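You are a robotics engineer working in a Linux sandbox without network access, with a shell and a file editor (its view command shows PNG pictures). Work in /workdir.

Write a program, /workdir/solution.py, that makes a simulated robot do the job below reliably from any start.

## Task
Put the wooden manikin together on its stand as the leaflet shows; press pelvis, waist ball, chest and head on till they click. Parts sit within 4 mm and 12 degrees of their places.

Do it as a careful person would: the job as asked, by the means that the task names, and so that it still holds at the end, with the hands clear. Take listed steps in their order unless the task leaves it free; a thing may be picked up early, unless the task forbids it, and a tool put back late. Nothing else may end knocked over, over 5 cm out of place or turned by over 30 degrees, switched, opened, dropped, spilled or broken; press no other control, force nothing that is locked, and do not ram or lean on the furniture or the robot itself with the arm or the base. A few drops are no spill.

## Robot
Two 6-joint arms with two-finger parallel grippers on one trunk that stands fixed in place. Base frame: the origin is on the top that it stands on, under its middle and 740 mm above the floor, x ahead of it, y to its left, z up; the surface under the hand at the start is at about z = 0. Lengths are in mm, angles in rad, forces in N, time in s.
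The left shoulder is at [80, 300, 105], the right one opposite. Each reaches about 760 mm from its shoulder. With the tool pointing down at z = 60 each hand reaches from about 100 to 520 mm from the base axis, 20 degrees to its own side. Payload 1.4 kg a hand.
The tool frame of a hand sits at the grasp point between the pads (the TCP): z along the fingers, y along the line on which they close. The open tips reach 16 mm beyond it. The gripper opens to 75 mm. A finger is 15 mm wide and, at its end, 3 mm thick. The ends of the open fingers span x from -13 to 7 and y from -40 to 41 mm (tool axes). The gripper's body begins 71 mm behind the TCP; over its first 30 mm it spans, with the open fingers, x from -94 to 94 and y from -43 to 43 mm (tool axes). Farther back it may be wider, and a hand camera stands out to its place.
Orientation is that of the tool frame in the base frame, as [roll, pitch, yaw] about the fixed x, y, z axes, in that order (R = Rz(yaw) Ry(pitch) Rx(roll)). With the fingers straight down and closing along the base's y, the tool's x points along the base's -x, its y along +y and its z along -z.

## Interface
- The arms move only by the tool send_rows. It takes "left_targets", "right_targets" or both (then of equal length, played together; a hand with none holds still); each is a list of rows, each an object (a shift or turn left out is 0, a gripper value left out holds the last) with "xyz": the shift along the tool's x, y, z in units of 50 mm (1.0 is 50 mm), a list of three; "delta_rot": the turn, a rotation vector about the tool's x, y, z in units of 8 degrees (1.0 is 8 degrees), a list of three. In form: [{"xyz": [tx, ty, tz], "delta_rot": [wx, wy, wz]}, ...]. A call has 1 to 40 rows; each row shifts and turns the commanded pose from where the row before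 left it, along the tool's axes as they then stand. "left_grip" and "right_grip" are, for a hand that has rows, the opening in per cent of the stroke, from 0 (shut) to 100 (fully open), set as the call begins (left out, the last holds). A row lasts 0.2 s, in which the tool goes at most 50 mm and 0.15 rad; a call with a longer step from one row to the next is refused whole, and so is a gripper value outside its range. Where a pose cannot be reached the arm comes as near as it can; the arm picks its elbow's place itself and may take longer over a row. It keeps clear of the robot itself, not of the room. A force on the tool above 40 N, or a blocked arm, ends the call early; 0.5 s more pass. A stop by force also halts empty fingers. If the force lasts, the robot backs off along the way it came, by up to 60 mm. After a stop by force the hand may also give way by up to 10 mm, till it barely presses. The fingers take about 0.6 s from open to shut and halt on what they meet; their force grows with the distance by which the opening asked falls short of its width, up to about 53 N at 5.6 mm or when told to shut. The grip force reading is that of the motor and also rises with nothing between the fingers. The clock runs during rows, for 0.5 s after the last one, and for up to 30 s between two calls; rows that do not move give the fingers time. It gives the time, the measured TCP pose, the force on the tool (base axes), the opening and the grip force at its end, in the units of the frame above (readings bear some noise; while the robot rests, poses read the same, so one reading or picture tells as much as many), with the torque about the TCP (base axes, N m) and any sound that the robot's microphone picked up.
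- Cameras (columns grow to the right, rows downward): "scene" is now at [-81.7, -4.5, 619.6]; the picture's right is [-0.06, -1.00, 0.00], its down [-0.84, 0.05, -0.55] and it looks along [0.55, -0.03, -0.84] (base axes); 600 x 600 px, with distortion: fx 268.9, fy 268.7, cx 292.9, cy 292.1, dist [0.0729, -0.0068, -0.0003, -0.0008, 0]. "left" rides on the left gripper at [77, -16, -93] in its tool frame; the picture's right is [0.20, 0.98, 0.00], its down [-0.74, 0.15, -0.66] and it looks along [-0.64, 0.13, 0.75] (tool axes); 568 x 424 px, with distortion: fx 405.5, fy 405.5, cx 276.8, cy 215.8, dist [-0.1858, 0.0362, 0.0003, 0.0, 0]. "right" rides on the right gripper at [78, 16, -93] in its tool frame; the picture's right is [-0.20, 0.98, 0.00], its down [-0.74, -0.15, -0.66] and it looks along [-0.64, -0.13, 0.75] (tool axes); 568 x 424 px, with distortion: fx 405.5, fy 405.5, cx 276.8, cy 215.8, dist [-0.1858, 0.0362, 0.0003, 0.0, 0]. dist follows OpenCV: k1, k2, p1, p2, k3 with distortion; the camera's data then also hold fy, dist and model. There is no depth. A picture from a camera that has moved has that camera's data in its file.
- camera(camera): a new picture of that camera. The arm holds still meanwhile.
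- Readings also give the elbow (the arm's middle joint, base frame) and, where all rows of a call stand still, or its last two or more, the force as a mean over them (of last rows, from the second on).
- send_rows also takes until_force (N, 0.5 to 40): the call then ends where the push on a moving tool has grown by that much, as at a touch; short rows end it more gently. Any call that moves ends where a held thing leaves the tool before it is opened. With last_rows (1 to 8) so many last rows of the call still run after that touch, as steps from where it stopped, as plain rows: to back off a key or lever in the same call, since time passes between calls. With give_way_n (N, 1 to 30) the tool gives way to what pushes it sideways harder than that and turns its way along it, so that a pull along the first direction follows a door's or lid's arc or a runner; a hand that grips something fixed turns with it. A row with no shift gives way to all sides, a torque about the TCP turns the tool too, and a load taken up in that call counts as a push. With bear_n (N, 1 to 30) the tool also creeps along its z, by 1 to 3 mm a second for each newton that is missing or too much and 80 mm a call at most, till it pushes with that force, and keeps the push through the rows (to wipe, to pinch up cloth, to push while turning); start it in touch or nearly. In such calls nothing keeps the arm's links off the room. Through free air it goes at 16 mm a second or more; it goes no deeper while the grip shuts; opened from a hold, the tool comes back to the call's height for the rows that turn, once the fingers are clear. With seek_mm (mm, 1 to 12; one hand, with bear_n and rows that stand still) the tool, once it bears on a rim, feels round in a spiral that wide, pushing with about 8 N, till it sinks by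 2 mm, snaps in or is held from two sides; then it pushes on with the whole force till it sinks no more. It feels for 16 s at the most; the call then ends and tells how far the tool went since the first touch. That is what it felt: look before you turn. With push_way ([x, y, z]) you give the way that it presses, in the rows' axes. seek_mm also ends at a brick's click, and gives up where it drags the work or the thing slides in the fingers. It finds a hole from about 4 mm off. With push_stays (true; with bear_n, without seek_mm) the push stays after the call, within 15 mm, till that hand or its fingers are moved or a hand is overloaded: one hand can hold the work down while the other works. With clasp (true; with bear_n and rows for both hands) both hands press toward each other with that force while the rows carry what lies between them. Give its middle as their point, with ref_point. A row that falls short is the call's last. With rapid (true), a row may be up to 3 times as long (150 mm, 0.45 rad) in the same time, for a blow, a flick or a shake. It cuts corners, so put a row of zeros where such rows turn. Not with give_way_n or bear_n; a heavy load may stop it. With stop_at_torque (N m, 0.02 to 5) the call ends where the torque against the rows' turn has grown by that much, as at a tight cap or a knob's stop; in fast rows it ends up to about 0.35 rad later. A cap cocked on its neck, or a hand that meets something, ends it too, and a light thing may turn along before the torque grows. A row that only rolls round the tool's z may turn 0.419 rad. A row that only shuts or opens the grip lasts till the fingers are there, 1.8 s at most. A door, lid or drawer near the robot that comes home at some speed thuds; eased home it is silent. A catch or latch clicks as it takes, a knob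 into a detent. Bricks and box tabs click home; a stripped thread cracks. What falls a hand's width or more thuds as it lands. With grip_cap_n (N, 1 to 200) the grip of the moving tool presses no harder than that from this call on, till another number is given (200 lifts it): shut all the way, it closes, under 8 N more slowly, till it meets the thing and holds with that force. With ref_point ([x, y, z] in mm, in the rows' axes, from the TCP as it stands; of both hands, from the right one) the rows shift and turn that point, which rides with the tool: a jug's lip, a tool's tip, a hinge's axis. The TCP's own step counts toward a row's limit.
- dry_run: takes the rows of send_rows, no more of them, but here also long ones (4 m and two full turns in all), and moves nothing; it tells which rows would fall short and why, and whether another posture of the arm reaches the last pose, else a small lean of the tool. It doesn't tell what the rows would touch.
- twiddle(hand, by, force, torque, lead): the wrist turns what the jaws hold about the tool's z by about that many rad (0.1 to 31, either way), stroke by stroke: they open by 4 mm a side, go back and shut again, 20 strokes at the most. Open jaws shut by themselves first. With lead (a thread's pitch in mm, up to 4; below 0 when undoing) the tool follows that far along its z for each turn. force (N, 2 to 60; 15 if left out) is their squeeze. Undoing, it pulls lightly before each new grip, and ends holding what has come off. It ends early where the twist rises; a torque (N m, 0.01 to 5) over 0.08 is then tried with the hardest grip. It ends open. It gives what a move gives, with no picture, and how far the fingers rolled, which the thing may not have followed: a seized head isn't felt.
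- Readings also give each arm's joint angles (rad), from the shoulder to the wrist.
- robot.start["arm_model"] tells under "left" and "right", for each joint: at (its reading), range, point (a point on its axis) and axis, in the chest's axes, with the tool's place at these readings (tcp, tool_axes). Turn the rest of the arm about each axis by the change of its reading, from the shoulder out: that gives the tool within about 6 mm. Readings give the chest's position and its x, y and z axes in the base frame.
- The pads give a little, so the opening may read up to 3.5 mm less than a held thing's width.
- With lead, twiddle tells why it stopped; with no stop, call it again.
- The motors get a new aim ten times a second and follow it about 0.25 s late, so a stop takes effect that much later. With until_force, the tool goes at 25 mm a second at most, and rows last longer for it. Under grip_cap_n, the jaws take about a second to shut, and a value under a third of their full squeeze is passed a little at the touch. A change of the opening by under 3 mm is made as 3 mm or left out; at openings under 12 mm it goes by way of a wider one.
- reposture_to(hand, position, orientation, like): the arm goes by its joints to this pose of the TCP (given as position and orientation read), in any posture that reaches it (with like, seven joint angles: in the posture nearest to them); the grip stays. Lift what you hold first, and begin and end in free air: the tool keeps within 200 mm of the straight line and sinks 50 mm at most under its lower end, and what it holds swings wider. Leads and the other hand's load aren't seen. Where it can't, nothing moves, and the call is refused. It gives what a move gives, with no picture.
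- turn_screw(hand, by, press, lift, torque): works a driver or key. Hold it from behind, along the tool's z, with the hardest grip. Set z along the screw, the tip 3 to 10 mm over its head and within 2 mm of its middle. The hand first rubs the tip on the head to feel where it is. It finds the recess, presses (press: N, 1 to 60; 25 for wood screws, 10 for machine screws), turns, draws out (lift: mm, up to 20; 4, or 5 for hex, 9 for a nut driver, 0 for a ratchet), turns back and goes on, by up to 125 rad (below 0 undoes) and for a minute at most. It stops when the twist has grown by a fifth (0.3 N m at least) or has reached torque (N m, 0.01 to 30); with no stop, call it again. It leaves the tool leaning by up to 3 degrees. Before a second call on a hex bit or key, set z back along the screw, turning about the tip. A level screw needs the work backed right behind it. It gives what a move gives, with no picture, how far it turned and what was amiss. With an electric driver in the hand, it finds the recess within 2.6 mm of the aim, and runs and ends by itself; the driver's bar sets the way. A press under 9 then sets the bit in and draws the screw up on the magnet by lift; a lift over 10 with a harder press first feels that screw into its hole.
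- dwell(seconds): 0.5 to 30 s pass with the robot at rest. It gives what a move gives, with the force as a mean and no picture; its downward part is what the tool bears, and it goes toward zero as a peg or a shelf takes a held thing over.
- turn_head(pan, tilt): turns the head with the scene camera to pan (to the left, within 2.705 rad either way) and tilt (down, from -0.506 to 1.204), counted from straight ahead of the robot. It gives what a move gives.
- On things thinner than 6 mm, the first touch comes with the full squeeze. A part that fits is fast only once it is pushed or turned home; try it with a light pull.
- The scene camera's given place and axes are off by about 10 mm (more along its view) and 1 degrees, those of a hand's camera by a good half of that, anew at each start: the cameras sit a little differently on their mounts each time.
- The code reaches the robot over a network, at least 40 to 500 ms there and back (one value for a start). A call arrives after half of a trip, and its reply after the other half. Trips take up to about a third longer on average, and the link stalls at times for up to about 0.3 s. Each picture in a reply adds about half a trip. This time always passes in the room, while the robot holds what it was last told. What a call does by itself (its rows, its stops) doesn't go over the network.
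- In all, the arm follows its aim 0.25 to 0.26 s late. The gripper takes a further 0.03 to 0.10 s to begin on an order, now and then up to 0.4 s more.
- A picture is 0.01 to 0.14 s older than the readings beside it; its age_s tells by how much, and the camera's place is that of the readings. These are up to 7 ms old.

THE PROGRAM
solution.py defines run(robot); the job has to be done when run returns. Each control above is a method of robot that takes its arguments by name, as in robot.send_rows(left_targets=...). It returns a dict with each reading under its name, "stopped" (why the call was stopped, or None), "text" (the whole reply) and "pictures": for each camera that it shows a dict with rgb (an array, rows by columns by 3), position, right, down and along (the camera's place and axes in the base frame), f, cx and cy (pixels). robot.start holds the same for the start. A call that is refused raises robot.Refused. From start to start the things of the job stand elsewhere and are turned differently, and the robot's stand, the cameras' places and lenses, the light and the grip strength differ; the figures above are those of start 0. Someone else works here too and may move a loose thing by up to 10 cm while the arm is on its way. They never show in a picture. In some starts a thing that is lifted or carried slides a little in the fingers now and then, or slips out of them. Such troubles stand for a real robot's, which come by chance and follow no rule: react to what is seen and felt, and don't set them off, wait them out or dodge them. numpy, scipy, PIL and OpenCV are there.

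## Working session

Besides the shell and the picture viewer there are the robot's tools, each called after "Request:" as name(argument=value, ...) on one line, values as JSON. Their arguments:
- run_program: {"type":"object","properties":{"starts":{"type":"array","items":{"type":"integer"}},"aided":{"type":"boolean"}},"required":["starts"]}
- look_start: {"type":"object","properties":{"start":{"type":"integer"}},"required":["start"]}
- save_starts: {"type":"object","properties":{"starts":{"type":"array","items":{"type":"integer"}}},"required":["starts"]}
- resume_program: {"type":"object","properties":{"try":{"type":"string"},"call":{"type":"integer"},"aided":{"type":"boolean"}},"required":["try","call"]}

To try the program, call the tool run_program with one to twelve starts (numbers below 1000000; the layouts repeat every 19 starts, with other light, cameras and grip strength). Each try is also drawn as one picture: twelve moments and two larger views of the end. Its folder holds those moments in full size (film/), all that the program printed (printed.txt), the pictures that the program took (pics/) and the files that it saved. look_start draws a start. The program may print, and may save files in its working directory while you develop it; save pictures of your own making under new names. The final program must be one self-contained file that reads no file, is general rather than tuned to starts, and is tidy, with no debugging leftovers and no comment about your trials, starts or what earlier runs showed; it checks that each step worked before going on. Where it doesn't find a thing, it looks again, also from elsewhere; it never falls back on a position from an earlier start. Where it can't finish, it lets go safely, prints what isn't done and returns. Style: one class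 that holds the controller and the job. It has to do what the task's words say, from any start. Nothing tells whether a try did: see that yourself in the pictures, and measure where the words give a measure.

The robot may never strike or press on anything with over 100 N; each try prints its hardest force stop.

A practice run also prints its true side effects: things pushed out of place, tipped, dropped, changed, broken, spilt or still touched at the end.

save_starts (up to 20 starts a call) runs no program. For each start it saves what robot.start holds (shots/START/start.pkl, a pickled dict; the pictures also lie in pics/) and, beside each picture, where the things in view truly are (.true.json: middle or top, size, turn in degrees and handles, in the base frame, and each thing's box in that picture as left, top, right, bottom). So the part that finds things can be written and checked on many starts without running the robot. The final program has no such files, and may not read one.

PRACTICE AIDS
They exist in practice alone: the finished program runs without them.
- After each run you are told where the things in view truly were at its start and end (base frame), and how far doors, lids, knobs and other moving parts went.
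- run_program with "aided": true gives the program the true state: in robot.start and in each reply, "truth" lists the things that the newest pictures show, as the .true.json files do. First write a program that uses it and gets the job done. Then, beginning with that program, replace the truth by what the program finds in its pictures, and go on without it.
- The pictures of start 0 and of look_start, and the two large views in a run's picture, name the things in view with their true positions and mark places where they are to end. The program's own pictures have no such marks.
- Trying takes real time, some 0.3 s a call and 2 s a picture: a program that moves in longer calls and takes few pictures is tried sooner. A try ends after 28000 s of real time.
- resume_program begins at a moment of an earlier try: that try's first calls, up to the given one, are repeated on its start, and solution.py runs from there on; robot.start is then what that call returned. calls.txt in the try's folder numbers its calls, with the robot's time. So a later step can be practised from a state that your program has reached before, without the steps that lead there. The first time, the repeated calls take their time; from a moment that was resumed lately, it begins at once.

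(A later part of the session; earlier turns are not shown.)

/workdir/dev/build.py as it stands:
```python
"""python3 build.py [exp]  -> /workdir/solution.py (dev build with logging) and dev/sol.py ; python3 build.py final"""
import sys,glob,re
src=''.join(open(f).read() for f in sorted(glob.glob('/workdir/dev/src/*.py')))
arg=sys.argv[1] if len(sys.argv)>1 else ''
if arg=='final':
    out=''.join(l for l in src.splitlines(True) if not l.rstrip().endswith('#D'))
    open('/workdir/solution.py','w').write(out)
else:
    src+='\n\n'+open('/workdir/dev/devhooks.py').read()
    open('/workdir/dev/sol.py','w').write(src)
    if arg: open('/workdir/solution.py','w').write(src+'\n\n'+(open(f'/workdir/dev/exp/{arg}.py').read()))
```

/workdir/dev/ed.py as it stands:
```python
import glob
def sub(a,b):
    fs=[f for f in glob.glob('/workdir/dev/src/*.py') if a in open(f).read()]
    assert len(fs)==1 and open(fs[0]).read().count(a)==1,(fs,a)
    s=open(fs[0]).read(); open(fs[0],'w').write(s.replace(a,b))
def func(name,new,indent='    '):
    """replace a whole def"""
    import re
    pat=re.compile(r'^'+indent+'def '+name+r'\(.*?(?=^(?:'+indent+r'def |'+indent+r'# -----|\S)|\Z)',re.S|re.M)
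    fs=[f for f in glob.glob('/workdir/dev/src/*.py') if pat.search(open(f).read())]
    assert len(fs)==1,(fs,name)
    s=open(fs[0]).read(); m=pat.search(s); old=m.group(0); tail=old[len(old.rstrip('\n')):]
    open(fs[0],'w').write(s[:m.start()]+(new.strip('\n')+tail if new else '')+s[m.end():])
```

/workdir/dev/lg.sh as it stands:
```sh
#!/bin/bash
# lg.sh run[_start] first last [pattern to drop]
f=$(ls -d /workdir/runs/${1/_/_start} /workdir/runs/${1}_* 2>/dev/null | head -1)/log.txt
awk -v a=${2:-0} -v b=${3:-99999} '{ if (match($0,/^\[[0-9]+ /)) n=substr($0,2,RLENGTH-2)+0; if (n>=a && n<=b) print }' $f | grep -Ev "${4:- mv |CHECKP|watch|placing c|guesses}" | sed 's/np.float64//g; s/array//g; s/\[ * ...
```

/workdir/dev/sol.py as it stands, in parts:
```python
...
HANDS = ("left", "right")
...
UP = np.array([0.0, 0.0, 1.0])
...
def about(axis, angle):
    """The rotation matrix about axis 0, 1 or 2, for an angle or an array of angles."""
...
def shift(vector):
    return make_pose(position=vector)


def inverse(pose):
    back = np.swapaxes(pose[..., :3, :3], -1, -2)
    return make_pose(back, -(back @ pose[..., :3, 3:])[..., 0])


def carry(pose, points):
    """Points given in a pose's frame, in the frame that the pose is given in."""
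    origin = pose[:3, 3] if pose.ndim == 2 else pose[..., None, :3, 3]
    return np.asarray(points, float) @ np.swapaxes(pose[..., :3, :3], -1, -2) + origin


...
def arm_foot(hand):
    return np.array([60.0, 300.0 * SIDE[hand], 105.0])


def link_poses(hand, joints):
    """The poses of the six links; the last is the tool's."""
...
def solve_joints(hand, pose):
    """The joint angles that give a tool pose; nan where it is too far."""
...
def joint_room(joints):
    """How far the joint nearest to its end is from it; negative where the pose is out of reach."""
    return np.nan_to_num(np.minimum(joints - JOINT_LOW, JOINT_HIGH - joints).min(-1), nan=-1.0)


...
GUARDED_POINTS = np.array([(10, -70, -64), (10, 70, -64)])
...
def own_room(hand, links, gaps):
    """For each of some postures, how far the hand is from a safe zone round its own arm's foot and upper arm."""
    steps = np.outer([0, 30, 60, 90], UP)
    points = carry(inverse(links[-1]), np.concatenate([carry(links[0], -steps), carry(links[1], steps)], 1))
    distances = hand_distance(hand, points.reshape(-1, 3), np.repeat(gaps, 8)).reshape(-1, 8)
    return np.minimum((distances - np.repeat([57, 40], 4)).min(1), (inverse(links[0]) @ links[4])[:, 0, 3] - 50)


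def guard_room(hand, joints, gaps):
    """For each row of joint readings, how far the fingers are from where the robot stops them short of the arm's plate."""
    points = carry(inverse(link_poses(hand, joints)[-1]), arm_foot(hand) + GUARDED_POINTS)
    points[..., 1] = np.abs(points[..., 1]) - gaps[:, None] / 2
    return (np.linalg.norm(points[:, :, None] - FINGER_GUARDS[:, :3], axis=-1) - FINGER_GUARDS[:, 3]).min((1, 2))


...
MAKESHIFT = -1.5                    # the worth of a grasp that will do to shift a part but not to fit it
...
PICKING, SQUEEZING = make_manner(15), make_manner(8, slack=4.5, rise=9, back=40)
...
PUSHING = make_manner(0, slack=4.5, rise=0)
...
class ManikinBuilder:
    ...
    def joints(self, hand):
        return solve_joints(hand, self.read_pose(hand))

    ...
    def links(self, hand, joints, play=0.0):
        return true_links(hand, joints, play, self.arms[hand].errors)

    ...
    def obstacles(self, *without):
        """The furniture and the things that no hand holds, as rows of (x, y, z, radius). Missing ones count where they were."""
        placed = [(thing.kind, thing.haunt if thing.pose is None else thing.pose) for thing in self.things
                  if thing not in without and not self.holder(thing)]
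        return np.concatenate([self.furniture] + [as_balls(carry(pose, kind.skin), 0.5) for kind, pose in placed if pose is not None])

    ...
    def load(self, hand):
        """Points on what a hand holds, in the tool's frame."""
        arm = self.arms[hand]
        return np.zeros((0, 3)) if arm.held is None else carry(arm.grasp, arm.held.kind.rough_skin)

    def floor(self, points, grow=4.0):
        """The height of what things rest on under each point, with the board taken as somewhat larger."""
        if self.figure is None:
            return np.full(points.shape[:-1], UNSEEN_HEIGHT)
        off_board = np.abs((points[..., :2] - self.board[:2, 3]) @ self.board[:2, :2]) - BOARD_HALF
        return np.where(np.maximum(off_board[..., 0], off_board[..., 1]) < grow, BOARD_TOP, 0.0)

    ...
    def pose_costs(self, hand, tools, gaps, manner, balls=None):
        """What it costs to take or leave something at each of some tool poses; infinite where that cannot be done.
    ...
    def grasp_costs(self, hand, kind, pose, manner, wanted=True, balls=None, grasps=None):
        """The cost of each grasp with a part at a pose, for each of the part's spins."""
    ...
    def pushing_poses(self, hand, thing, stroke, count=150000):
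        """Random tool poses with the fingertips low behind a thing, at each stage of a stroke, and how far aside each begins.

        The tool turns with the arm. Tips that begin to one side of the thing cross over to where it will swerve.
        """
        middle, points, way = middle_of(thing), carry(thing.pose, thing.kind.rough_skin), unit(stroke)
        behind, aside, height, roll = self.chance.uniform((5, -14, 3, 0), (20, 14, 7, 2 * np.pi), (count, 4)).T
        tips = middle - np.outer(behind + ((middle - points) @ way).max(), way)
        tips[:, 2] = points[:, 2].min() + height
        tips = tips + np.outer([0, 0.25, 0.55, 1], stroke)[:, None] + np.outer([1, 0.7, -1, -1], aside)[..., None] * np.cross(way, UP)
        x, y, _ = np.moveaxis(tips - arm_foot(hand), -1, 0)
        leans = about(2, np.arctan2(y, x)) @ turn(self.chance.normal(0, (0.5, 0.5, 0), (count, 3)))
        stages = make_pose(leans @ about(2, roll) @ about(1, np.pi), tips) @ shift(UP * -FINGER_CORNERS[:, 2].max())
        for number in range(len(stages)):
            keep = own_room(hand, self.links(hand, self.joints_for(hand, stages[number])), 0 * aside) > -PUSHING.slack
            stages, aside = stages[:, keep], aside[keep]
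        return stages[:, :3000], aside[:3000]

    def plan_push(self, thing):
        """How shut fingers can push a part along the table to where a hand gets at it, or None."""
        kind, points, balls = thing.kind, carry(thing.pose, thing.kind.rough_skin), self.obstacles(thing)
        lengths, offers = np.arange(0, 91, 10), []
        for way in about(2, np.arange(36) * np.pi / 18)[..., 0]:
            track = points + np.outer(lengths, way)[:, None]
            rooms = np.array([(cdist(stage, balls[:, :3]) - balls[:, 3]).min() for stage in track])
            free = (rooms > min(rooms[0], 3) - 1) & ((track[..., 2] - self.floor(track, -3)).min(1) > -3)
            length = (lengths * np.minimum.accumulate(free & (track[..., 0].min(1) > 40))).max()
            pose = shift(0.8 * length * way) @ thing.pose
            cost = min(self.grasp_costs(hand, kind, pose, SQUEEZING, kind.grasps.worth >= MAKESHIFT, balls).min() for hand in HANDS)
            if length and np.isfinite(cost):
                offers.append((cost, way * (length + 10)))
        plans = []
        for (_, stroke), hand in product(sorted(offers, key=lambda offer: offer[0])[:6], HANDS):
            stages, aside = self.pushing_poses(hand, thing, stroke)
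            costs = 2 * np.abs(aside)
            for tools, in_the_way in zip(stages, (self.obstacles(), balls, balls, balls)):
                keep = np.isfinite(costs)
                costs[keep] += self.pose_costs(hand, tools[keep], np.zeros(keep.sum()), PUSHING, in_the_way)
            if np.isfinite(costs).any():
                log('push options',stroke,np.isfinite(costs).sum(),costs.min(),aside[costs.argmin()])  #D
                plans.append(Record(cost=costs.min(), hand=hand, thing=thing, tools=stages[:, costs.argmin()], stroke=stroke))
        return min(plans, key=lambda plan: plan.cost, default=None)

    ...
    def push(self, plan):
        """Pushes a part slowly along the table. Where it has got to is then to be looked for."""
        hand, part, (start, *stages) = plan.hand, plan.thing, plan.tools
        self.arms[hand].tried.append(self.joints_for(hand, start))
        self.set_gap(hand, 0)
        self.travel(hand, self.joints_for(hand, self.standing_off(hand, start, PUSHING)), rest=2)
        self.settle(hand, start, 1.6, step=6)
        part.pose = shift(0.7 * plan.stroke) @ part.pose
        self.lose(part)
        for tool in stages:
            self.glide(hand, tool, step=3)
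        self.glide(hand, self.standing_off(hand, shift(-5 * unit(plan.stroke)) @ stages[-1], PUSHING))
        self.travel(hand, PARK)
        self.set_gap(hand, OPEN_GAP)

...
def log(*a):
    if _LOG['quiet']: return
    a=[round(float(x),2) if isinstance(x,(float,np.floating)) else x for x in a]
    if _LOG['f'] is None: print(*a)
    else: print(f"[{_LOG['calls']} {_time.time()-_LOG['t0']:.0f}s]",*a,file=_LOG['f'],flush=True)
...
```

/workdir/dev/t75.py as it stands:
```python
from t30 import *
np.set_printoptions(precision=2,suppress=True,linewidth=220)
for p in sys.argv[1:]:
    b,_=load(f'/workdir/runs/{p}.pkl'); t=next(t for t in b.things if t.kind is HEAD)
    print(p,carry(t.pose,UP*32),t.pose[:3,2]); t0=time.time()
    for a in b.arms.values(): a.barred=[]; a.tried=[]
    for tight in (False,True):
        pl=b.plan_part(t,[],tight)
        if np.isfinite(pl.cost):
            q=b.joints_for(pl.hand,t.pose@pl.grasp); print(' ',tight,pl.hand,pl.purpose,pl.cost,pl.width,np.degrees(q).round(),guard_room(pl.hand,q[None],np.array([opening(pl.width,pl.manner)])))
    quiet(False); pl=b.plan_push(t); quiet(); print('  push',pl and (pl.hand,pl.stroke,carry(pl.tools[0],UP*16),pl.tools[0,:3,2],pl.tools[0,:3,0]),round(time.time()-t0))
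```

Request:
run_program(starts=[21,2,97,116], aided=true)

```text
start 21: the program ran to its end; ended at 237 s after 90 calls; force stops 0; side effects: mk head is still touched; picture: runs/052_start21/film.png
truly, at the start (base frame, mm): manikin foot middle [263.0, 306.0, 25.0], turned 36.0 degrees; manikin shin middle [194.0, -77.0, 44.0], turned -109.0 degrees; manikin thigh middle [98.0, 47.0, 37.0], turned -147.0 degrees; manikin foot middle [411.0, 57.0, 25.0], turned -29.0 degrees; manikin shin middle [178.0, 53.0, 44.0], turned 174.0 degrees; manikin thigh middle [204.0, 167.0, 46.0], turned 156.0 degrees; manikin arm middle [375.0, 261.0, 88.0], turned 90.0 degrees; manikin arm middle [375.0, -231.0, 88.0], turned -90.0 degrees; manikin pelvis middle [287.0, -107.0, 30.0], turned -72.0 degrees; manikin waist ball middle [146.0, -149.0, 17.0], turned -18.0 degrees; manikin chest middle [256.0, -250.0, 27.0], turned -43.0 degrees; manikin head middle [135.0, -271.0, 13.0], turned -149.0 degrees; folded orange t-shirt middle [285.0, 482.0, 31.0], turned -89.0 degrees; white tray middle [320.0, -490.0, 13.0], turned -90.0 degrees; folded orange t-shirt middle [293.0, 487.0, 10.0], turned -91.0 degrees; blue towel middle [279.0, -491.0, 27.0], its own corners [[326.0, -529.0, 7.0], [379.0, -424.0, 9.0], [221.0, -399.0, 7.0], [194.0, -583.0, 50.0]], 24% lying open
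truly, at the end (base frame, mm): manikin foot middle [263.0, 306.0, 25.0], turned 36.0 degrees; manikin shin middle [194.0, -77.0, 44.0], turned -109.0 degrees; manikin thigh middle [98.0, 47.0, 37.0], turned -147.0 degrees; manikin foot middle [411.0, 57.0, 25.0], turned -29.0 degrees; manikin shin middle [178.0, 53.0, 44.0], turned 174.0 degrees; manikin thigh middle [204.0, 167.0, 46.0], turned 156.0 degrees; manikin arm middle [375.0, 261.0, 88.0], turned 90.0 degrees; manikin arm middle [375.0, -231.0, 88.0], turned -90.0 degrees; manikin pelvis middle [287.0, -107.0, 30.0], turned -72.0 degrees; manikin waist ball middle [146.0, -149.0, 17.0], turned -18.0 degrees; manikin chest middle [256.0, -250.0, 27.0], turned -43.0 degrees; manikin head middle [121.0, -204.0, 40.0], turned -65.0 degrees; folded orange t-shirt middle [285.0, 482.0, 31.0], turned -89.0 degrees; folded orange t-shirt middle [293.0, 487.0, 10.0], turned -91.0 degrees; manikin stand middle [285.0, 10.0, 94.0], turned -90.0 degrees; blue towel middle [279.0, -491.0, 27.0], its own corners [[326.0, -529.0, 7.0], [379.0, -424.0, 9.0], [221.0, -399.0, 7.0], [194.0, -583.0, 50.0]], 24% lying open
head [ 114.7  -261.94   15.16] [-0.57  0.79  0.25]
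push right [ 0. 90.  0.] [ 126.09 -299.61    6.01] [-0.56  0.05 -0.83]
head [  95.82 -205.23   14.54] [-0.92 -0.34  0.21]
PLAN right 15 15 15.2 [ 48. -14. 142.  54.  89.  27.]
GOT IT 90

start 2: the program ran to its end; ended at 241 s after 81 calls; force stops 0; side effects: none; picture: runs/052_start2/film.png
truly, at the start (base frame, mm): manikin foot middle [263.0, 306.0, 25.0], turned 36.0 degrees; manikin shin middle [194.0, -77.0, 44.0], turned -109.0 degrees; manikin thigh middle [98.0, 47.0, 37.0], turned -147.0 degrees; manikin foot middle [411.0, 57.0, 25.0], turned -29.0 degrees; manikin shin middle [178.0, 53.0, 44.0], turned 174.0 degrees; manikin thigh middle [204.0, 167.0, 46.0], turned 156.0 degrees; manikin arm middle [375.0, 261.0, 88.0], turned 90.0 degrees; manikin arm middle [375.0, -231.0, 88.0], turned -90.0 degrees; manikin pelvis middle [287.0, -107.0, 30.0], turned -72.0 degrees; manikin waist ball middle [146.0, -149.0, 17.0], turned -18.0 degrees; manikin chest middle [256.0, -250.0, 27.0], turned -43.0 degrees; manikin head middle [135.0, -271.0, 13.0], turned -149.0 degrees; folded orange t-shirt middle [285.0, 482.0, 31.0], turned -89.0 degrees; folded orange t-shirt middle [293.0, 487.0, 10.0], turned -91.0 degrees; white tray middle [320.0, -490.0, 13.0], turned -90.0 degrees; blue towel middle [279.0, -491.0, 27.0], its own corners [[326.0, -529.0, 7.0], [379.0, -424.0, 9.0], [221.0, -399.0, 7.0], [194.0, -583.0, 50.0]], 24% lying open
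truly, at the end (base frame, mm): manikin foot middle [264.0, 307.0, 25.0], turned 37.0 degrees; manikin shin middle [192.0, -36.0, 20.0], turned -158.0 degrees; manikin thigh middle [98.0, 47.0, 37.0], turned -147.0 degrees; manikin thigh middle [205.0, 167.0, 46.0], turned 156.0 degrees; manikin arm middle [377.0, -231.0, 88.0], turned -90.0 degrees; manikin pelvis middle [289.0, -107.0, 30.0], turned -72.0 degrees; manikin waist ball middle [146.0, -149.0, 17.0], turned -18.0 degrees; manikin chest middle [258.0, -249.0, 27.0], turned -43.0 degrees; manikin head middle [120.0, -237.0, 13.0], turned -61.0 degrees; blue towel middle [279.0, -491.0, 27.0], its own corners [[326.0, -529.0, 7.0], [379.0, -424.0, 9.0], [221.0, -399.0, 7.0], [194.0, -583.0, 50.0]], 24% lying open; white tray middle [320.0, -490.0, 13.0], turned -90.0 degrees; manikin kit board middle [411.0, 11.0, 72.0], turned -90.0 degrees; orange painting t-shirt middle [571.0, -480.0, 35.0], its own corners (two of the hem, then the upper outer ends) [[652.0, -485.0, 2.0], [576.0, -503.0, 1.0], [555.0, -382.0, 1.0], [632.0, -553.0, 3.0]], the middle of its top edge [479.0, -427.0, 2.0], 17% lying open; manikin leaflet middle [558.0, 11.0, 142.0], turned -90.0 degrees
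head [ 115.08 -261.92   15.25] [-0.57  0.78  0.25]
push right [-17.36  98.48   0.  ] [ 126.36 -298.56    2.57] [-0.59  0.03 -0.81]
head [  97.87 -238.05   14.31] [-0.83 -0.51  0.23]
Traceback (most recent call last):
  File "solution.py", line 2448, in run
    plan=b.plan_push(t) or b.plan_push(t) or b.plan_push(t); print('push',plan.hand,plan.stroke,carry(plan.tools[0],UP*16),plan.tools[0,:3,2]); b.push(plan); continue
                                                                          ^^^^^^^^^
AttributeError: 'NoneType' object has no attribute 'hand'

start 97: the program ran to its end; ended at 409 s after 134 calls; force stops 0; side effects: mk head is still touched; picture: runs/052_start97/film.png
truly, at the start (base frame, mm): manikin foot middle [263.0, 306.0, 25.0], turned 36.0 degrees; manikin shin middle [194.0, -77.0, 44.0], turned -109.0 degrees; manikin thigh middle [98.0, 47.0, 37.0], turned -147.0 degrees; manikin foot middle [411.0, 57.0, 25.0], turned -29.0 degrees; manikin shin middle [178.0, 53.0, 44.0], turned 174.0 degrees; manikin thigh middle [204.0, 167.0, 46.0], turned 156.0 degrees; manikin arm middle [375.0, 261.0, 88.0], turned 90.0 degrees; manikin arm middle [375.0, -231.0, 88.0], turned -90.0 degrees; manikin pelvis middle [287.0, -107.0, 30.0], turned -72.0 degrees; manikin waist ball middle [146.0, -149.0, 17.0], turned -18.0 degrees; manikin chest middle [256.0, -250.0, 27.0], turned -43.0 degrees; manikin head middle [135.0, -271.0, 13.0], turned -149.0 degrees; folded orange t-shirt middle [285.0, 482.0, 31.0], turned -89.0 degrees; folded orange t-shirt middle [293.0, 487.0, 10.0], turned -91.0 degrees; white tray middle [320.0, -490.0, 13.0], turned -90.0 degrees; blue towel middle [279.0, -491.0, 27.0], its own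 corners [[326.0, -529.0, 7.0], [379.0, -424.0, 9.0], [221.0, -399.0, 7.0], [194.0, -583.0, 50.0]], 24% lying open
truly, at the end (base frame, mm): manikin foot middle [263.0, 306.0, 25.0], turned 36.0 degrees; manikin shin middle [79.0, -147.0, 10.0], turned -75.0 degrees; manikin thigh middle [98.0, 47.0, 37.0], turned -147.0 degrees; manikin foot middle [411.0, 57.0, 25.0], turned -29.0 degrees; manikin shin middle [178.0, 53.0, 44.0], turned 174.0 degrees; manikin thigh middle [204.0, 167.0, 46.0], turned 156.0 degrees; manikin arm middle [375.0, 261.0, 88.0], turned 90.0 degrees; manikin arm middle [375.0, -231.0, 88.0], turned -90.0 degrees; manikin pelvis middle [287.0, -107.0, 30.0], turned -72.0 degrees; manikin waist ball middle [146.0, -149.0, 17.0], turned -18.0 degrees; manikin chest middle [256.0, -250.0, 27.0], turned -43.0 degrees; manikin head middle [105.0, -175.0, 54.0], turned 39.0 degrees; folded orange t-shirt middle [285.0, 482.0, 31.0], turned -89.0 degrees; folded orange t-shirt middle [293.0, 487.0, 10.0], turned -91.0 degrees; manikin stand middle [285.0, 10.0, 94.0], turned -90.0 degrees; manikin kit board middle [410.0, 10.0, 72.0], turned -90.0 degrees
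head [ 115.14 -261.52   15.3 ] [-0.56  0.79  0.26]
push right [-17.36  98.48   0.  ] [ 124.05 -301.17    4.56] [-0.58 -0.12 -0.8 ]
head [  96.62 -229.1    13.91] [-0.96  0.18  0.22]
push right [  0. 100.   0.] [ 113.61 -262.86    4.6 ] [-0.55 -0.2  -0.81]
head [  91.   -192.07   14.44] [ 0.56 -0.8   0.21]
PLAN right 8 17 31.6 [ 74.  -1. 134.  64.  80. -51.]
SETBACK the right arm stopped: out of reach
head [  91.   -192.07   14.44] [ 0.56 -0.8   0.21]
PLAN right 8 17 31.6 [ 51. -11. 141.  70.  89. 108.]
SETBACK the right arm stopped: out of reach
head [  89.54 -192.35   15.63] [ 0.55 -0.8   0.21]
PLAN right 8 17 31.6 [ 82.   8. 130.  67.  85. -44.]
GOT IT 134

start 116: the program ran to its end; ended at 250 s after 95 calls; force stops 0; side effects: mk head is still touched; picture: runs/052_start116/film.png
truly, at the start (base frame, mm): manikin foot middle [263.0, 306.0, 25.0], turned 36.0 degrees; manikin shin middle [194.0, -77.0, 44.0], turned -109.0 degrees; manikin thigh middle [98.0, 47.0, 37.0], turned -147.0 degrees; manikin foot middle [411.0, 57.0, 25.0], turned -29.0 degrees; manikin shin middle [178.0, 53.0, 44.0], turned 174.0 degrees; manikin thigh middle [204.0, 167.0, 46.0], turned 156.0 degrees; manikin arm middle [375.0, 261.0, 88.0], turned 90.0 degrees; manikin arm middle [375.0, -231.0, 88.0], turned -90.0 degrees; manikin pelvis middle [287.0, -107.0, 30.0], turned -72.0 degrees; manikin waist ball middle [146.0, -149.0, 17.0], turned -18.0 degrees; manikin chest middle [256.0, -250.0, 27.0], turned -43.0 degrees; manikin head middle [135.0, -271.0, 13.0], turned -149.0 degrees; folded orange t-shirt middle [285.0, 482.0, 31.0], turned -89.0 degrees; white tray middle [320.0, -490.0, 13.0], turned -90.0 degrees; folded orange t-shirt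 middle [293.0, 487.0, 10.0], turned -91.0 degrees; blue towel middle [279.0, -491.0, 27.0], its own corners [[326.0, -529.0, 7.0], [379.0, -424.0, 9.0], [221.0, -399.0, 7.0], [194.0, -583.0, 50.0]], 24% lying open
truly, at the end (base frame, mm): manikin foot middle [263.0, 306.0, 25.0], turned 36.0 degrees; manikin shin middle [194.0, -77.0, 44.0], turned -109.0 degrees; manikin thigh middle [98.0, 47.0, 37.0], turned -147.0 degrees; manikin foot middle [411.0, 57.0, 25.0], turned -29.0 degrees; manikin shin middle [178.0, 53.0, 44.0], turned 174.0 degrees; manikin thigh middle [204.0, 167.0, 46.0], turned 156.0 degrees; manikin arm middle [375.0, 261.0, 88.0], turned 90.0 degrees; manikin arm middle [375.0, -231.0, 88.0], turned -90.0 degrees; manikin pelvis middle [287.0, -107.0, 30.0], turned -72.0 degrees; manikin waist ball middle [146.0, -149.0, 17.0], turned -18.0 degrees; manikin chest middle [256.0, -250.0, 27.0], turned -43.0 degrees; manikin head middle [130.0, -213.0, 41.0], turned -61.0 degrees; folded orange t-shirt middle [285.0, 482.0, 31.0], turned -89.0 degrees; folded orange t-shirt middle [293.0, 487.0, 10.0], turned -91.0 degrees; manikin stand middle [285.0, 10.0, 94.0], turned -90.0 degrees; blue towel middle [279.0, -491.0, 27.0], its own corners [[326.0, -529.0, 7.0], [379.0, -424.0, 9.0], [221.0, -399.0, 7.0], [194.0, -583.0, 50.0]], 24% lying open
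head [ 115.29 -261.     15.63] [-0.56  0.79  0.25]
push right [ 0. 90.  0.] [ 126.6  -298.8     6.43] [-0.56  0.05 -0.83]
head [ 106.63 -215.37   15.23] [-0.8  -0.54  0.25]
PLAN right 15 23 32.800000000000004 [ 76. -18. 143.  61. 108.  41.]
GOT IT 95
```

```bash
cd /workdir/dev; W=170 ./lg.sh 052_2 56 70; W=170 ./lg.sh 052_97 56 134 'blob|guesses|recheck|CHECK' | head -90
```

```text
[56 97s] calib 3417 ((0.2420449962257197), (0.7194477816149882))
[56 99s] kit [('stand', ([269.23, 11.87, 9.22]), (0.65)), ('post', ([360.63, 246.58, 7.22]), (0.5)), ('post', ([357.62, -213.24, 9.3 ]), (0.51)), ('arm', ([362.62, 246.63
[56 100s] kit ((0.24259632289604707), (0.7664400029050246)) [('stand', ([270.38, 12.1 , 8.97]), (0.65)), ('post', ([361.67, 246.52, 9. ]), (0.5)), ('post', ([358.94, -213
[56 100s] [0.94 3.13 4.15 0.1 0.52 -0.16 0.86 0.32 -0.14 2.56 2.21 2.42 -1.93 1.67 -3.08 0.21 -1.08]
[56 100s] [-2.64 -2.81 0.91 0.72 -0.25 0.24 -0.33 0.03 -0.03 4.22 -1.44 1.19 1.68 -1.62 -4.08 0.03 -0.63]
[56 109s] blob [242.28 -245.65] 9.12 chest 0.82 406
[56 112s] blob [86.28 48.35] 8.22 thigh 0.85 179
[56 117s] blob [269.28 -107.65] 7.51 pelvis 0.88 392
[56 125s] blob [191.28 165.35] 7.35 thigh 0.57 186
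[56 127s] blob [119.28 -251.65] 5.95 head 0.88 117
[56 130s] blob [179.28 -74.65] 5.67 shin 0.7 213
[56 132s] blob [134.28 -140.65] 5.09 waist ball 0.79 239
[56 135s] blob [164.28 54.35] 4.5 shin 0.67 217
[56 139s] blob [248.28 303.35] 3.17 foot 0.71 175
[56 146s] blob [389.28 51.35] 3.1 foot 0.67 252
[56 186s] push options [-17.36 98.48 0. ] 1 14.01 1.31
[56 70s] mv r 20 at [305.3 -413.5 244.5] lag [0.8 0.1 -0.3] F [0.2, 0.2, -0.6] gap 75.0 0.1 
[56 82s] calib 3259 ((0.23503017349912936), (0.6460864736330066))
[56 84s] kit [('stand', ([268.98, 12.72, 8.73]), (0.72)), ('post', ([360.36, 247.35, 7.08]), (0.53)), ('post', ([357.35, -212.59, 7.8 ]), (0.5)), ('arm', ([362.59, 247.21
[56 85s] kit ((0.23632017256800156), (0.682540200812408)) [('stand', ([270.27, 12.75, 8.99]), (0.71)), ('post', ([361.52, 247.11, 9.01]), (0.53)), ('post', ([358.86, -212
[56 85s] [3.64 2.77 -8.95 -0.17 0.19 -0.58 0.81 0.42 -0.24 2.6 2.2 2.03 -1.93 1.83 -4.23 0.06 -1.26]
[56 85s] [-1.07 -2.35 -5.23 0.63 0.61 0.86 -0.27 0.11 -0.02 4.13 -1.4 1.17 1.74 -1.87 -3.34 -0.06 -0.7 ]
[56 147s] push options [0. 90. 0.] 2 23.75 6.82
[56 158s] push options [-17.36 98.48 0. ] 2 16.05 -1.44
[56 170s] push options [12.16 68.94 0. ] 1 40.33 11.27
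[57 195s] mv r 1 {'right_grip': 0.0} at [294.5 -405.8 233.1] lag [-0.1 0.8 0.7] F [-1.1, -1.6, 2.0] gap 0.0 42.7 
[58 198s] mv r 24 at [156.6 -294. 49.2] lag [-0.1 0.6 -0.5] F [-1.4, -0.3, 2.1] gap 0.0 43.2 
[59 200s] mv r 8 at [135.3 -300.2 24. ] lag [1.9 -0.7 6.4] F [2.8, -0.1, 4.5] gap 0.0 42.7 
[60 201s] mv r 2 at [128.9 -303.9 23.1] lag [-3.2 -5.5 8.3] F [-0.9, -1.4, 2.8] gap 0.0 42.7 
[61 202s] mv r 2 at [128. -303.8 22.6] lag [-7.4 -8.4 10.5] F [0.6, -6.1, 7.4] gap 0.0 42.9 
[62 206s] mv r 23 at [129.2 -280.7 23.7] lag [-3.8 -16.9 14.3] F [3.3, -2.1, 1.5] gap 0.0 42.9 
[63 212s] mv r 22 at [133.3 -251.4 26.2] lag [6. -20.4 16.8] F [2.9, -1.5, 4.6] gap 0.0 42.5 
[64 216s] mv r 20 at [121.6 -194.1 14.9] lag [5. -8.1 6. ] F [0.5, -1.2, 0.0] gap 0.0 43.1 
[65 217s] mv r 4 at [125.9 -169.5 40.1] lag [3. -1.5 -0.5] F [-0.5, -2.7, -1.9] gap 0.0 43.0 
[66 220s] mv r 32 at [295.6 -406.1 230.6] lag [1.1 0.3 -2. ] F [1.2, -2.9, 1.9] gap 0.0 43.1 
[67 221s] mv r 1 {'right_grip': 100.0} at [295.3 -406.4 232.4] lag [0.7 0.1 -0.1] F [-1.2, 0.0, -0.8] gap 74.8 0.0 
[68 225s] mv l 26 at [210.6 -106.8 248.3] lag [1. 1.7 0.8] F [0.3, 0.4, 0.0] gap 75.0 0.0 
[70 228s] mv l 14 at [108.7 -19.5 151.9] lag [0.4 1. 1.7] F [-0.1, -0.3, 1.2] gap 75.0 0.0 
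[72 230s] mv r 2 at [295.3 -406.4 232.4] lag [0.7 0.1 -0.1] F [-0.4, -0.2, -0.4] gap 74.8 0.0 
[73 235s] mv l 24 at [219.3 -143.7 165.1] lag [-0.5 -0. 3.5] F [0.1, 0.9, -0.4] gap 75.0 0.0 
[75 241s] mv l 36 at [161.6 -199.6 186.4] lag [-2.9 0.6 3. ] F [-0.9, 1.0, -0.2] gap 75.0 0.1 
[77 245s] mv l 22 at [150.3 -33.8 164.1] lag [-0.2 -1. -0.2] F [0.7, -1.0, 0.4] gap 75.0 0.1 
[79 255s] mv l 40 at [-192. 16.5 325.3] lag [0.3 3.1 -1.1] F [-1.0, 1.5, 2.3] gap 75.0 0.0 
[80 256s] mv l 15 at [-175.2 -29.8 297.6] lag [-117. 92.9 114.5] F [0.3, 0.9, 0.5] gap 75.0 0.0 ["left hand out of reach, approached as far as the arm can: row 4 (row 4: 
[83 259s] mv r 2 at [295.3 -406.4 232.4] lag [0.7 0.1 -0.1] F [1.1, -0.5, 0.5] gap 74.8 0.1 
[84 265s] mv l 40 at [-151. 3.9 385.4] lag [-388.5 125.8 191.3] F [0.6, -1.4, -1.4] gap 75.0 0.0 ["left hand out of reach, approached as far as the arm can: row 4 (row 4:
[87 268s] mv r 2 at [295.3 -406.4 232.4] lag [0.7 0.1 -0.1] F [-0.8, -1.0, -0.8] gap 74.8 0.1 
[87 268s] search [107.48 -198.92 0. ] 5
[87 268s] seats []
[87 268s] haunt head 0.03 206 [-0.74 -0.86 -1.64 -3.02 -3.14 2.15]
[87 285s] push options [0. 100. 0.] 11 27.1 9.27
[88 322s] mv r 1 {'right_grip': 0.0} at [295.3 -406.5 232.2] lag [0.8 0.1 -0.3] F [0.4, -1.0, -0.3] gap 0.0 43.1 
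[89 326s] mv r 26 at [146.7 -251.1 50.2] lag [2.5 1.1 0.1] F [0.4, -0.3, 1.0] gap 0.0 43.3 
[90 327s] mv r 8 at [124.2 -261. 19. ] lag [1.8 -1. 1.3] F [1.6, 0.0, 0.9] gap 0.0 43.3 
[91 328s] mv r 2 at [123.6 -259.7 17.8] lag [2.4 -0.5 1.1] F [1.0, -0.1, 0.0] gap 0.0 43.4 
[92 331s] mv r 16 at [126.8 -238.8 20.4] lag [10. -7.1 3.7] F [2.5, -0.5, 1.3] gap 0.0 43.1 
[93 334s] mv r 19 at [124.7 -206.6 23.8] lag [25.8 -6.9 7.3] F [7.0, -3.4, 3.5] gap 0.0 43.2 
[94 338s] mv r 16 at [100.2 -155.6 17.5] lag [1.5 -1.4 0.7] F [1.0, -1.6, -0.2] gap 0.0 43.3 
[95 339s] mv r 4 at [108.6 -139.4 49.3] lag [-0.7 -0.8 -0. ] F [-0.2, -1.3, -1.0] gap 0.0 42.1 
[96 344s] mv r 30 at [296.7 -404.5 232. ] lag [2.1 1.7 -0.6] F [1.0, -0.5, 0.9] gap 0.0 43.4 
[97 344s] mv r 1 {'right_grip': 100.0} at [296.8 -405.8 232. ] lag [2.3 0.7 -0.5] F [0.4, -0.5, -2.0] gap 74.5 0.0 
[98 349s] mv r 2 at [296.6 -406.2 232. ] lag [2. 0.2 -0.5] F [1.1, 0.2, 1.1] gap 74.5 0.1 
[99 358s] mv r 2 at [296.6 -406.2 232. ] lag [2. 0.2 -0.5] F [0.7, -0.1, 0.6] gap 74.5 0.0 
[100 373s] mv l 40 at [203.9 -85.3 195.9] lag [0.3 -0.2 1.6] F [-4.2, 8.4, -6.6] gap 75.0 0.0 
[101 374s] mv l 7 at [179.4 -122. 154.4] lag [-0.6 0.4 1.8] F [-1.4, 2.8, -0.9] gap 75.0 0.0 
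[103 380s] mv l 36 at [137.4 -192. 169.6] lag [-0.4 0.6 4. ] F [-0.1, 0.6, 0.1] gap 75.0 0.0 
[105 386s] mv l 21 at [108.2 40.4 175.3] lag [1.5 -0.4 -0.4] F [1.3, -1.6, 1.2] gap 75.0 0.1 
[107 390s] mv r 24 at [53.7 -127.5 185.9] lag [3.1 1.3 2.6] F [1.0, -0.4, 0.7] gap 74.5 0.0 
[109 392s] mv l 9 at [141.2 29.6 195.9] lag [0.2 0.2 1.1] F [-0.8, -0.2, 0.4] gap 75.0 0.1 
[111 398s] mv r 34 at [172.9 -174.4 162.4] lag [0.5 -0.2 1.4] F [0.1, 0.5, 0.8] gap 74.5 0.0 
[112 398s] search [104.33 -160.53 0. ] 6
[112 399s] seats []
[112 399s] haunt shin 0.02 230 [-0.64 -1.15 0.67 3.43 -1.48 -0. ]
[112 399s] haunt head 0.15 236 [-6.21 7.8 -2.42 -0.11 -3.52 -4.38]
[113 405s] mv r 1 {'right_grip': 52.8} at [173.5 -174.1 162.2] lag [1.6 -0.4 1.2] F [-1.3, 0.8, 0.3] gap 39.4 0.0 
[114 408s] mv r 17 at [117.6 -180.7 71.3] lag [12.1 -2.4 12.7] F [0.9, -1.6, -1.1] gap 39.4 0.0 ['right hand out of reach, approached as far as the arm can: row 12 (row 1
[117 419s] mv r 34 at [103.8 -176.4 62. ] lag [-1.7 0.5 1. ] F [0.2, 0.4, 1.1] gap 39.4 0.0 
[119 420s] mv r 3 at [97.3 -183. 42.5] lag [-0.9 1. 0.3] F [5.4, 3.5, 1.4] gap 39.4 0.1 
[120 421s] mv r 5 at [96.2 -184.6 34.2] lag [3.3 4.8 8.5] F [1.6, 0.9, 0.8] gap 39.4 0.0 ["right hand out of reach, approached as far as the arm can: row 3 (row 3: the ar
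[123 429s] mv l 20 at [294.6 412.4 237.8] lag [1.5 -0.7 -0.5] F [0.4, 0.3, 0.1] gap 75.0 0.2 
[124 436s] mv r 39 at [99.9 -167.4 60. ] lag [1.2 1.4 0.3] F [0.4, 0.2, 0.2] gap 39.4 0.1 
[126 438s] mv r 3 at [97.1 -179.3 42.5] lag [1.7 -0.3 1. ] F [0.1, 1.0, 0.1] gap 39.4 0.1 
[127 439s] mv r 5 at [94.5 -184.5 26.7] lag [2. 3.1 0.9] F [1.6, -0.3, 1.7] gap 39.4 0.1 
[128 440s] mv r 2 at [93.9 -184.8 25.3] lag [2.9 4.9 0.1] F [2.2, 3.3, -0.1] gap 39.4 0.1 
[129 440s] mv r 2 at [93.5 -185. 25.3] lag [3.7 6.5 -0.4] F [2.4, 2.7, 1.3] gap 39.3 0.1 
[130 441s] close 0.6 96 [-0.35 0.06 -0.08 0.1 0.05 -0.06] [-1.64 -2.3 0.57]
[131 442s] mv r 1 {'right_grip': 0.0, 'grip_cap_n': 30.0} at [92.2 -187.2 25.7] lag [2.4 4.1 -0.1] F [1.2, 2.3, 0.9] gap 30.1 27.5 
[132 443s] mv r 4 at [92.1 -187.5 28.6] lag [3.5 5.6 -6.5] F [1.0, 1.5, -1.5] gap 30.1 27.5 
[133 445s] mv r 9 at [95.6 -172.9 66.8] lag [1. 0.8 -3.1] F [-0.2, -0.9, -0.2] gap 30.1 27.5 
[134 446s] in hand [-0.24 -0.54 -0.39 -0.21 0.33 0.59] 0.47 69 side 0.05
```

View /workdir/runs/052_start2/film.png

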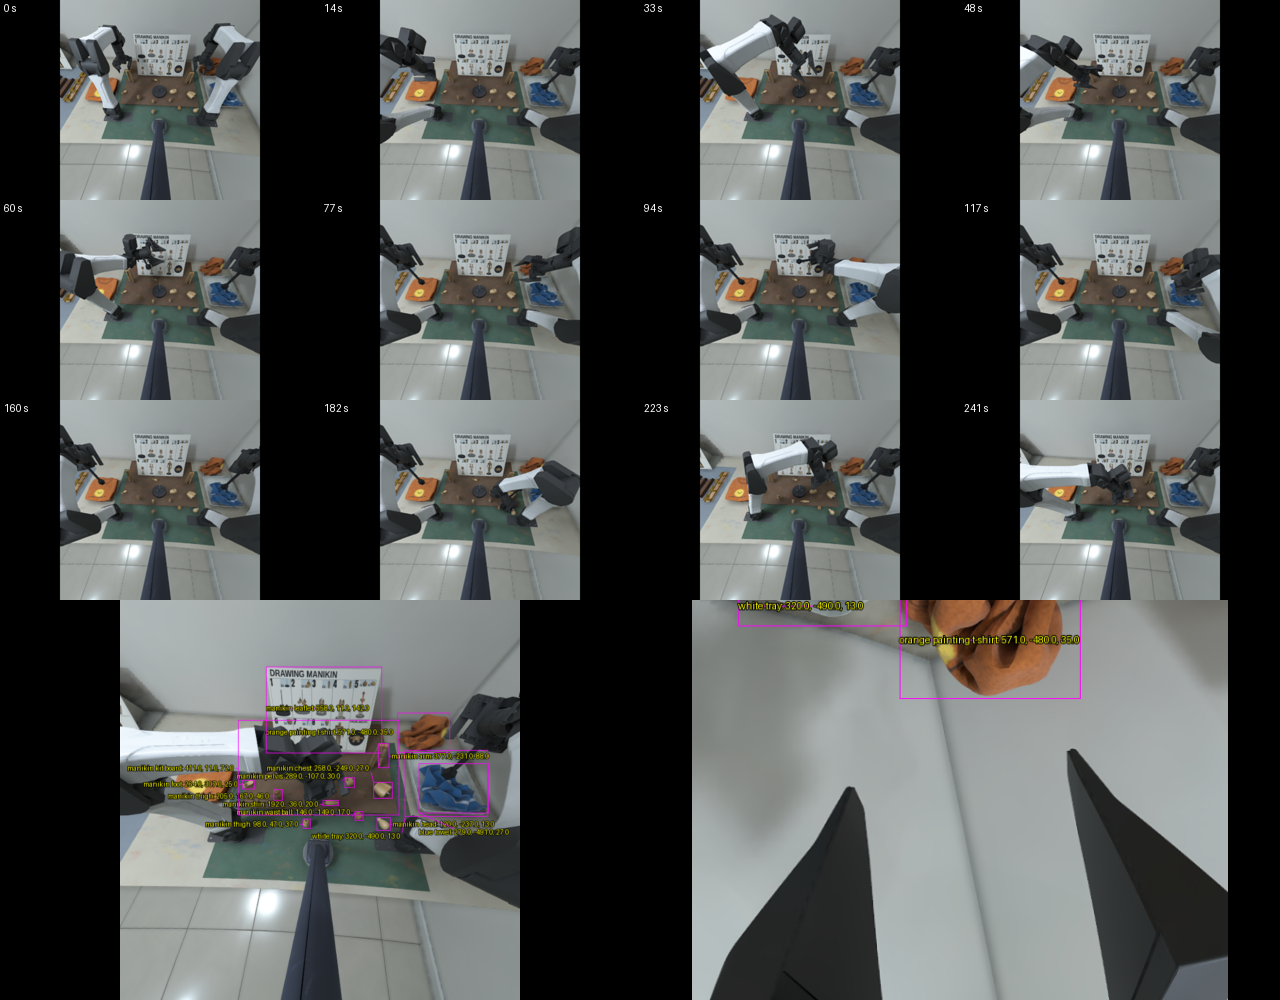

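```bash
cd /workdir/dev; cat > e75.py <<'E'
from ed import *
sub("self.chance.uniform((5, -14, 3, 0), (20, 14, 7, 2 * np.pi), (count, 4)).T","self.chance.uniform((13, -14, 4, 0), (25, 14, 8, 2 * np.pi), (count, 4)).T")
sub("np.outer([0, 0.25, 0.55, 1], stroke)[:, None] + np.outer([1, 0.7, -1, -1], aside)","np.outer([0, 0.3, 0.6, 1], stroke)[:, None] + np.outer([1, 0.7, -0.7, -0.7], aside)")
func('plan_push','''    def plan_push(self, thing):
        """How shut fingers can push a part along the table to where a hand gets at it, or None."""
        kind, points, balls = thing.kind, carry(thing.pose, thing.kind.rough_skin), self.obstacles(thing)
        lengths, offers, plans = np.arange(0, 81, 10), [], []
        for way in about(2, np.arange(36) * np.pi / 18)[..., 0]:
            track = points + np.outer(lengths, way)[:, None]
            rooms = np.array([(cdist(stage, balls[:, :3]) - balls[:, 3]).min() for stage in track])
            free = (rooms > min(rooms[0], 8) - 2) & ((track[..., 2] - self.floor(track, -3)).min(1) > -3)
            length = (lengths * np.minimum.accumulate(free & (track[..., 0].min(1) > 40))).max()
            pose = shift(0.8 * length * way) @ thing.pose
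            cost = min(self.grasp_costs(hand, kind, pose, SQUEEZING, kind.grasps.worth >= MAKESHIFT, balls).min() for hand in HANDS)
            if length and np.isfinite(cost):
                offers.append((cost, way * (length + 15)))
        for (cost, stroke), hand in product(sorted(offers, key=lambda offer: offer[0])[:6], HANDS):
            stages, aside = self.pushing_poses(hand, thing, stroke)
            costs = cost + 2 * np.abs(aside)
            for tools, in_the_way in zip(stages, (self.obstacles(), balls, balls, balls)):
                keep = np.isfinite(costs)
                costs[keep] += self.pose_costs(hand, tools[keep], np.zeros(keep.sum()), PUSHING, in_the_way)
            if np.isfinite(costs).any():
                log('push options',stroke,cost,len(aside),np.isfinite(costs).sum(),costs.min(),aside[costs.argmin()])  #D
                plans.append(Record(cost=costs.min(), hand=hand, thing=thing, tools=stages[:, costs.argmin()], stroke=stroke))
        return min(plans, key=lambda plan: plan.cost, default=None)
''')
sub("part.pose = shift(0.7 * plan.stroke) @ part.pose","part.pose = shift(0.6 * plan.stroke) @ part.pose")
E
python3 e75.py; python3 build.py h2; ls /workdir/runs/052_start2/ck* /workdir/runs/052_start97/ck*; sed -i 's/    for a in b.arms.values(): a.barred/    b.things=[x for x in b.things if x is t or not x.kind.rests]\n&/' t75.py;  ./r t75.py 050_start116/ck_0538 052_start2/ck_0081 052_start97/ck_0087 052_start97/ck_0112
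```

```text
/workdir/runs/052_start2/ck_0056.pkl
/workdir/runs/052_start2/ck_0067.pkl
/workdir/runs/052_start2/ck_0081.pkl
/workdir/runs/052_start97/ck_0056.pkl
/workdir/runs/052_start97/ck_0067.pkl
/workdir/runs/052_start97/ck_0087.pkl
/workdir/runs/052_start97/ck_0097.pkl
/workdir/runs/052_start97/ck_0112.pkl
/workdir/runs/052_start97/ck_0116.pkl
/workdir/runs/052_start97/ck_0122.pkl
/workdir/runs/052_start97/ck_0134.pkl
050_start116/ck_0538 [ 115.32 -260.91   15.63] [-0.57  0.79  0.24]
push options [ 0. 95.  0.] 0.5 3000 43 21.29 5.97
push options [11.29 64.01  0.  ] 0.67 501 2 37.8 12.76
push options [-11.29  64.01   0.  ] 6.51 1962 14 19.77 0.57
  push ('right', array([-11.29,  64.01,   0.  ]), array([ 127.81, -308.85,    4.92]), array([-0.57,  0.05, -0.82]), array([-0.27, -0.95,  0.12])) 19
052_start2/ck_0081 [  97.87 -238.05   14.31] [-0.83 -0.51  0.23]
push options [ 0. 95.  0.] 0.01 523 2 31.31 10.42
  push ('right', array([ 0., 95.,  0.]), array([ 114.95, -269.7 ,    5.76]), array([-0.52, -0.21, -0.83]), array([ 0.45, -0.89, -0.05])) 33
052_start97/ck_0087 [  96.62 -229.1    13.91] [-0.96  0.18  0.22]
push options [16.5  93.56  0.  ] 0.02 476 5 30.73 9.94
push options [ 0. 95.  0.] 0.02 2170 44 12.27 3.47
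push options [-16.5   93.56   0.  ] 0.19 3000 1 37.94 13.48
push options [-16.5   93.56   0.  ] 0.19 3000 51 9.33 -1.61
  push ('right', array([-16.5 ,  93.56,   0.  ]), array([ 107.79, -259.39,    4.14]), array([-0.62, -0.11, -0.77]), array([ 0.48, -0.84, -0.26])) 47
052_start97/ck_0112 [  91.   -192.07   14.44] [ 0.56 -0.8   0.21]
  False right put down 17.032918805181332 48.0 [ 77. -14. 141.  57.  99.  41.] [5.36]
  True right put down 15.289561708443934 48.0 [ 73.  -9. 138.  59.  96.  38.] [8.66]
push options [16.5  93.56  0.  ] 0.02 3000 6 24.3 8.48
push options [ 0. 95.  0.] 0.03 3000 31 13.25 2.05
push options [-16.5   93.56   0.  ] 0.03 3000 1 28.53 11.78
push options [-16.5   93.56   0.  ] 0.03 3000 58 8.66 -0.82
  push ('right', array([-16.5 ,  93.56,   0.  ]), array([  92.72, -225.61,    4.63]), array([-0.34, -0.22, -0.91]), array([-0.86, -0.31,  0.4 ])) 51
```

```bash
cd /workdir/dev; grep -E "^\[(114|120|80) " /workdir/runs/052_start97/log.txt | cut -c1-420; cat > t77.py <<'E'
from t30 import *
np.set_printoptions(precision=1,suppress=True,linewidth=220)
b,_=load('/workdir/runs/052_start97/ck_0122.pkl'); h='right'
for q in [np.radians([74,-1,134,64,80,-51]),np.radians([51,-11,141,70,89,108]),np.radians([82,8,130,67,85,-44])]:
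    T=link_poses(h,q)[-1]@shift(np.outer([0,-10,-20,-30,-40],UP)); qs=solve_joints(h,T); g=np.full(5,39.4)
    print(guard_room(h,qs,g),own_room(h,b.links(h,qs),g),np.degrees(joint_room(qs)))
for c in ('0116','0122'):
    b,_=load(f'/workdir/runs/052_start97/ck_{c}.pkl'); qs=np.array([b.joints(h),b.arms[h].barred[-1]]); g=np.full(2,39.4)
    print(np.degrees(qs),guard_room(h,qs,g),own_room(h,b.links(h,qs),g),own_room(h,link_poses(h,qs),g),carry(inverse(link_poses(h,qs[0])[-1]),arm_foot(h)+GUARDED_POINTS[1]))
E
./r t77.py
```

```text
[80 256s]   mv l 15  at [-175.2  -29.8  297.6] lag [-117.    92.9  114.5] F [0.3, 0.9, 0.5] gap 75.0 0.0  ["left hand out of reach, approached as far as the arm can: row 4 (row 4: the arm would meet the robot's body; short by 23.0 mm and 0.122 rad)"]
[114 408s]   mv r 17  at [ 117.6 -180.7   71.3] lag [12.1 -2.4 12.7] F [0.9, -1.6, -1.1] gap 39.4 0.0  ['right hand out of reach, approached as far as the arm can: row 12 (row 12: the arm would meet the other arm; short by 7.0 mm and 0.105 rad)']
[120 421s]   mv r 5  at [  96.2 -184.6   34.2] lag [3.3 4.8 8.5] F [1.6, 0.9, 0.8] gap 39.4 0.0  ["right hand out of reach, approached as far as the arm can: row 3 (row 3: the arm would meet the robot's body; short by 4.0 mm and 0.0 rad)"]
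[ 2.8  7.6  7.6  9.3 12.5] [11.8 11.6 14.3 14.2 14. ] [24.  21.5 19.1 16.7 14.3]
[2.8 2.7 3.1 5.4 9.2] [ 1.8  3.4  2.7  4.4 14.4] [10.  10.  10.1 10.1  8.7]
[ 5.4  5.3  6.1  8.6 12.6] [ 7.2  7.2 15.2 15.2 15.3] [21.  18.6 16.2 13.9 11.6]
[[ 71.   -9.  126.9  74.8  82.1 -65.2]
 [ 72.1  -1.1 125.4  73.9  80.5 -52.6]] [18.  12.7] [21.6 14.9] [35.6 24.2] [ 9.8 76.8 50.1]
[[ 51.  -11.3 138.9  72.6  89.  108.4]
 [ 72.1  -1.1 125.4  73.9  80.5 -52.6]] [ 1.6 12.7] [ 1.8 14.9] [ 9.7 24.2] [-29.4 -60.9  15.4]
```

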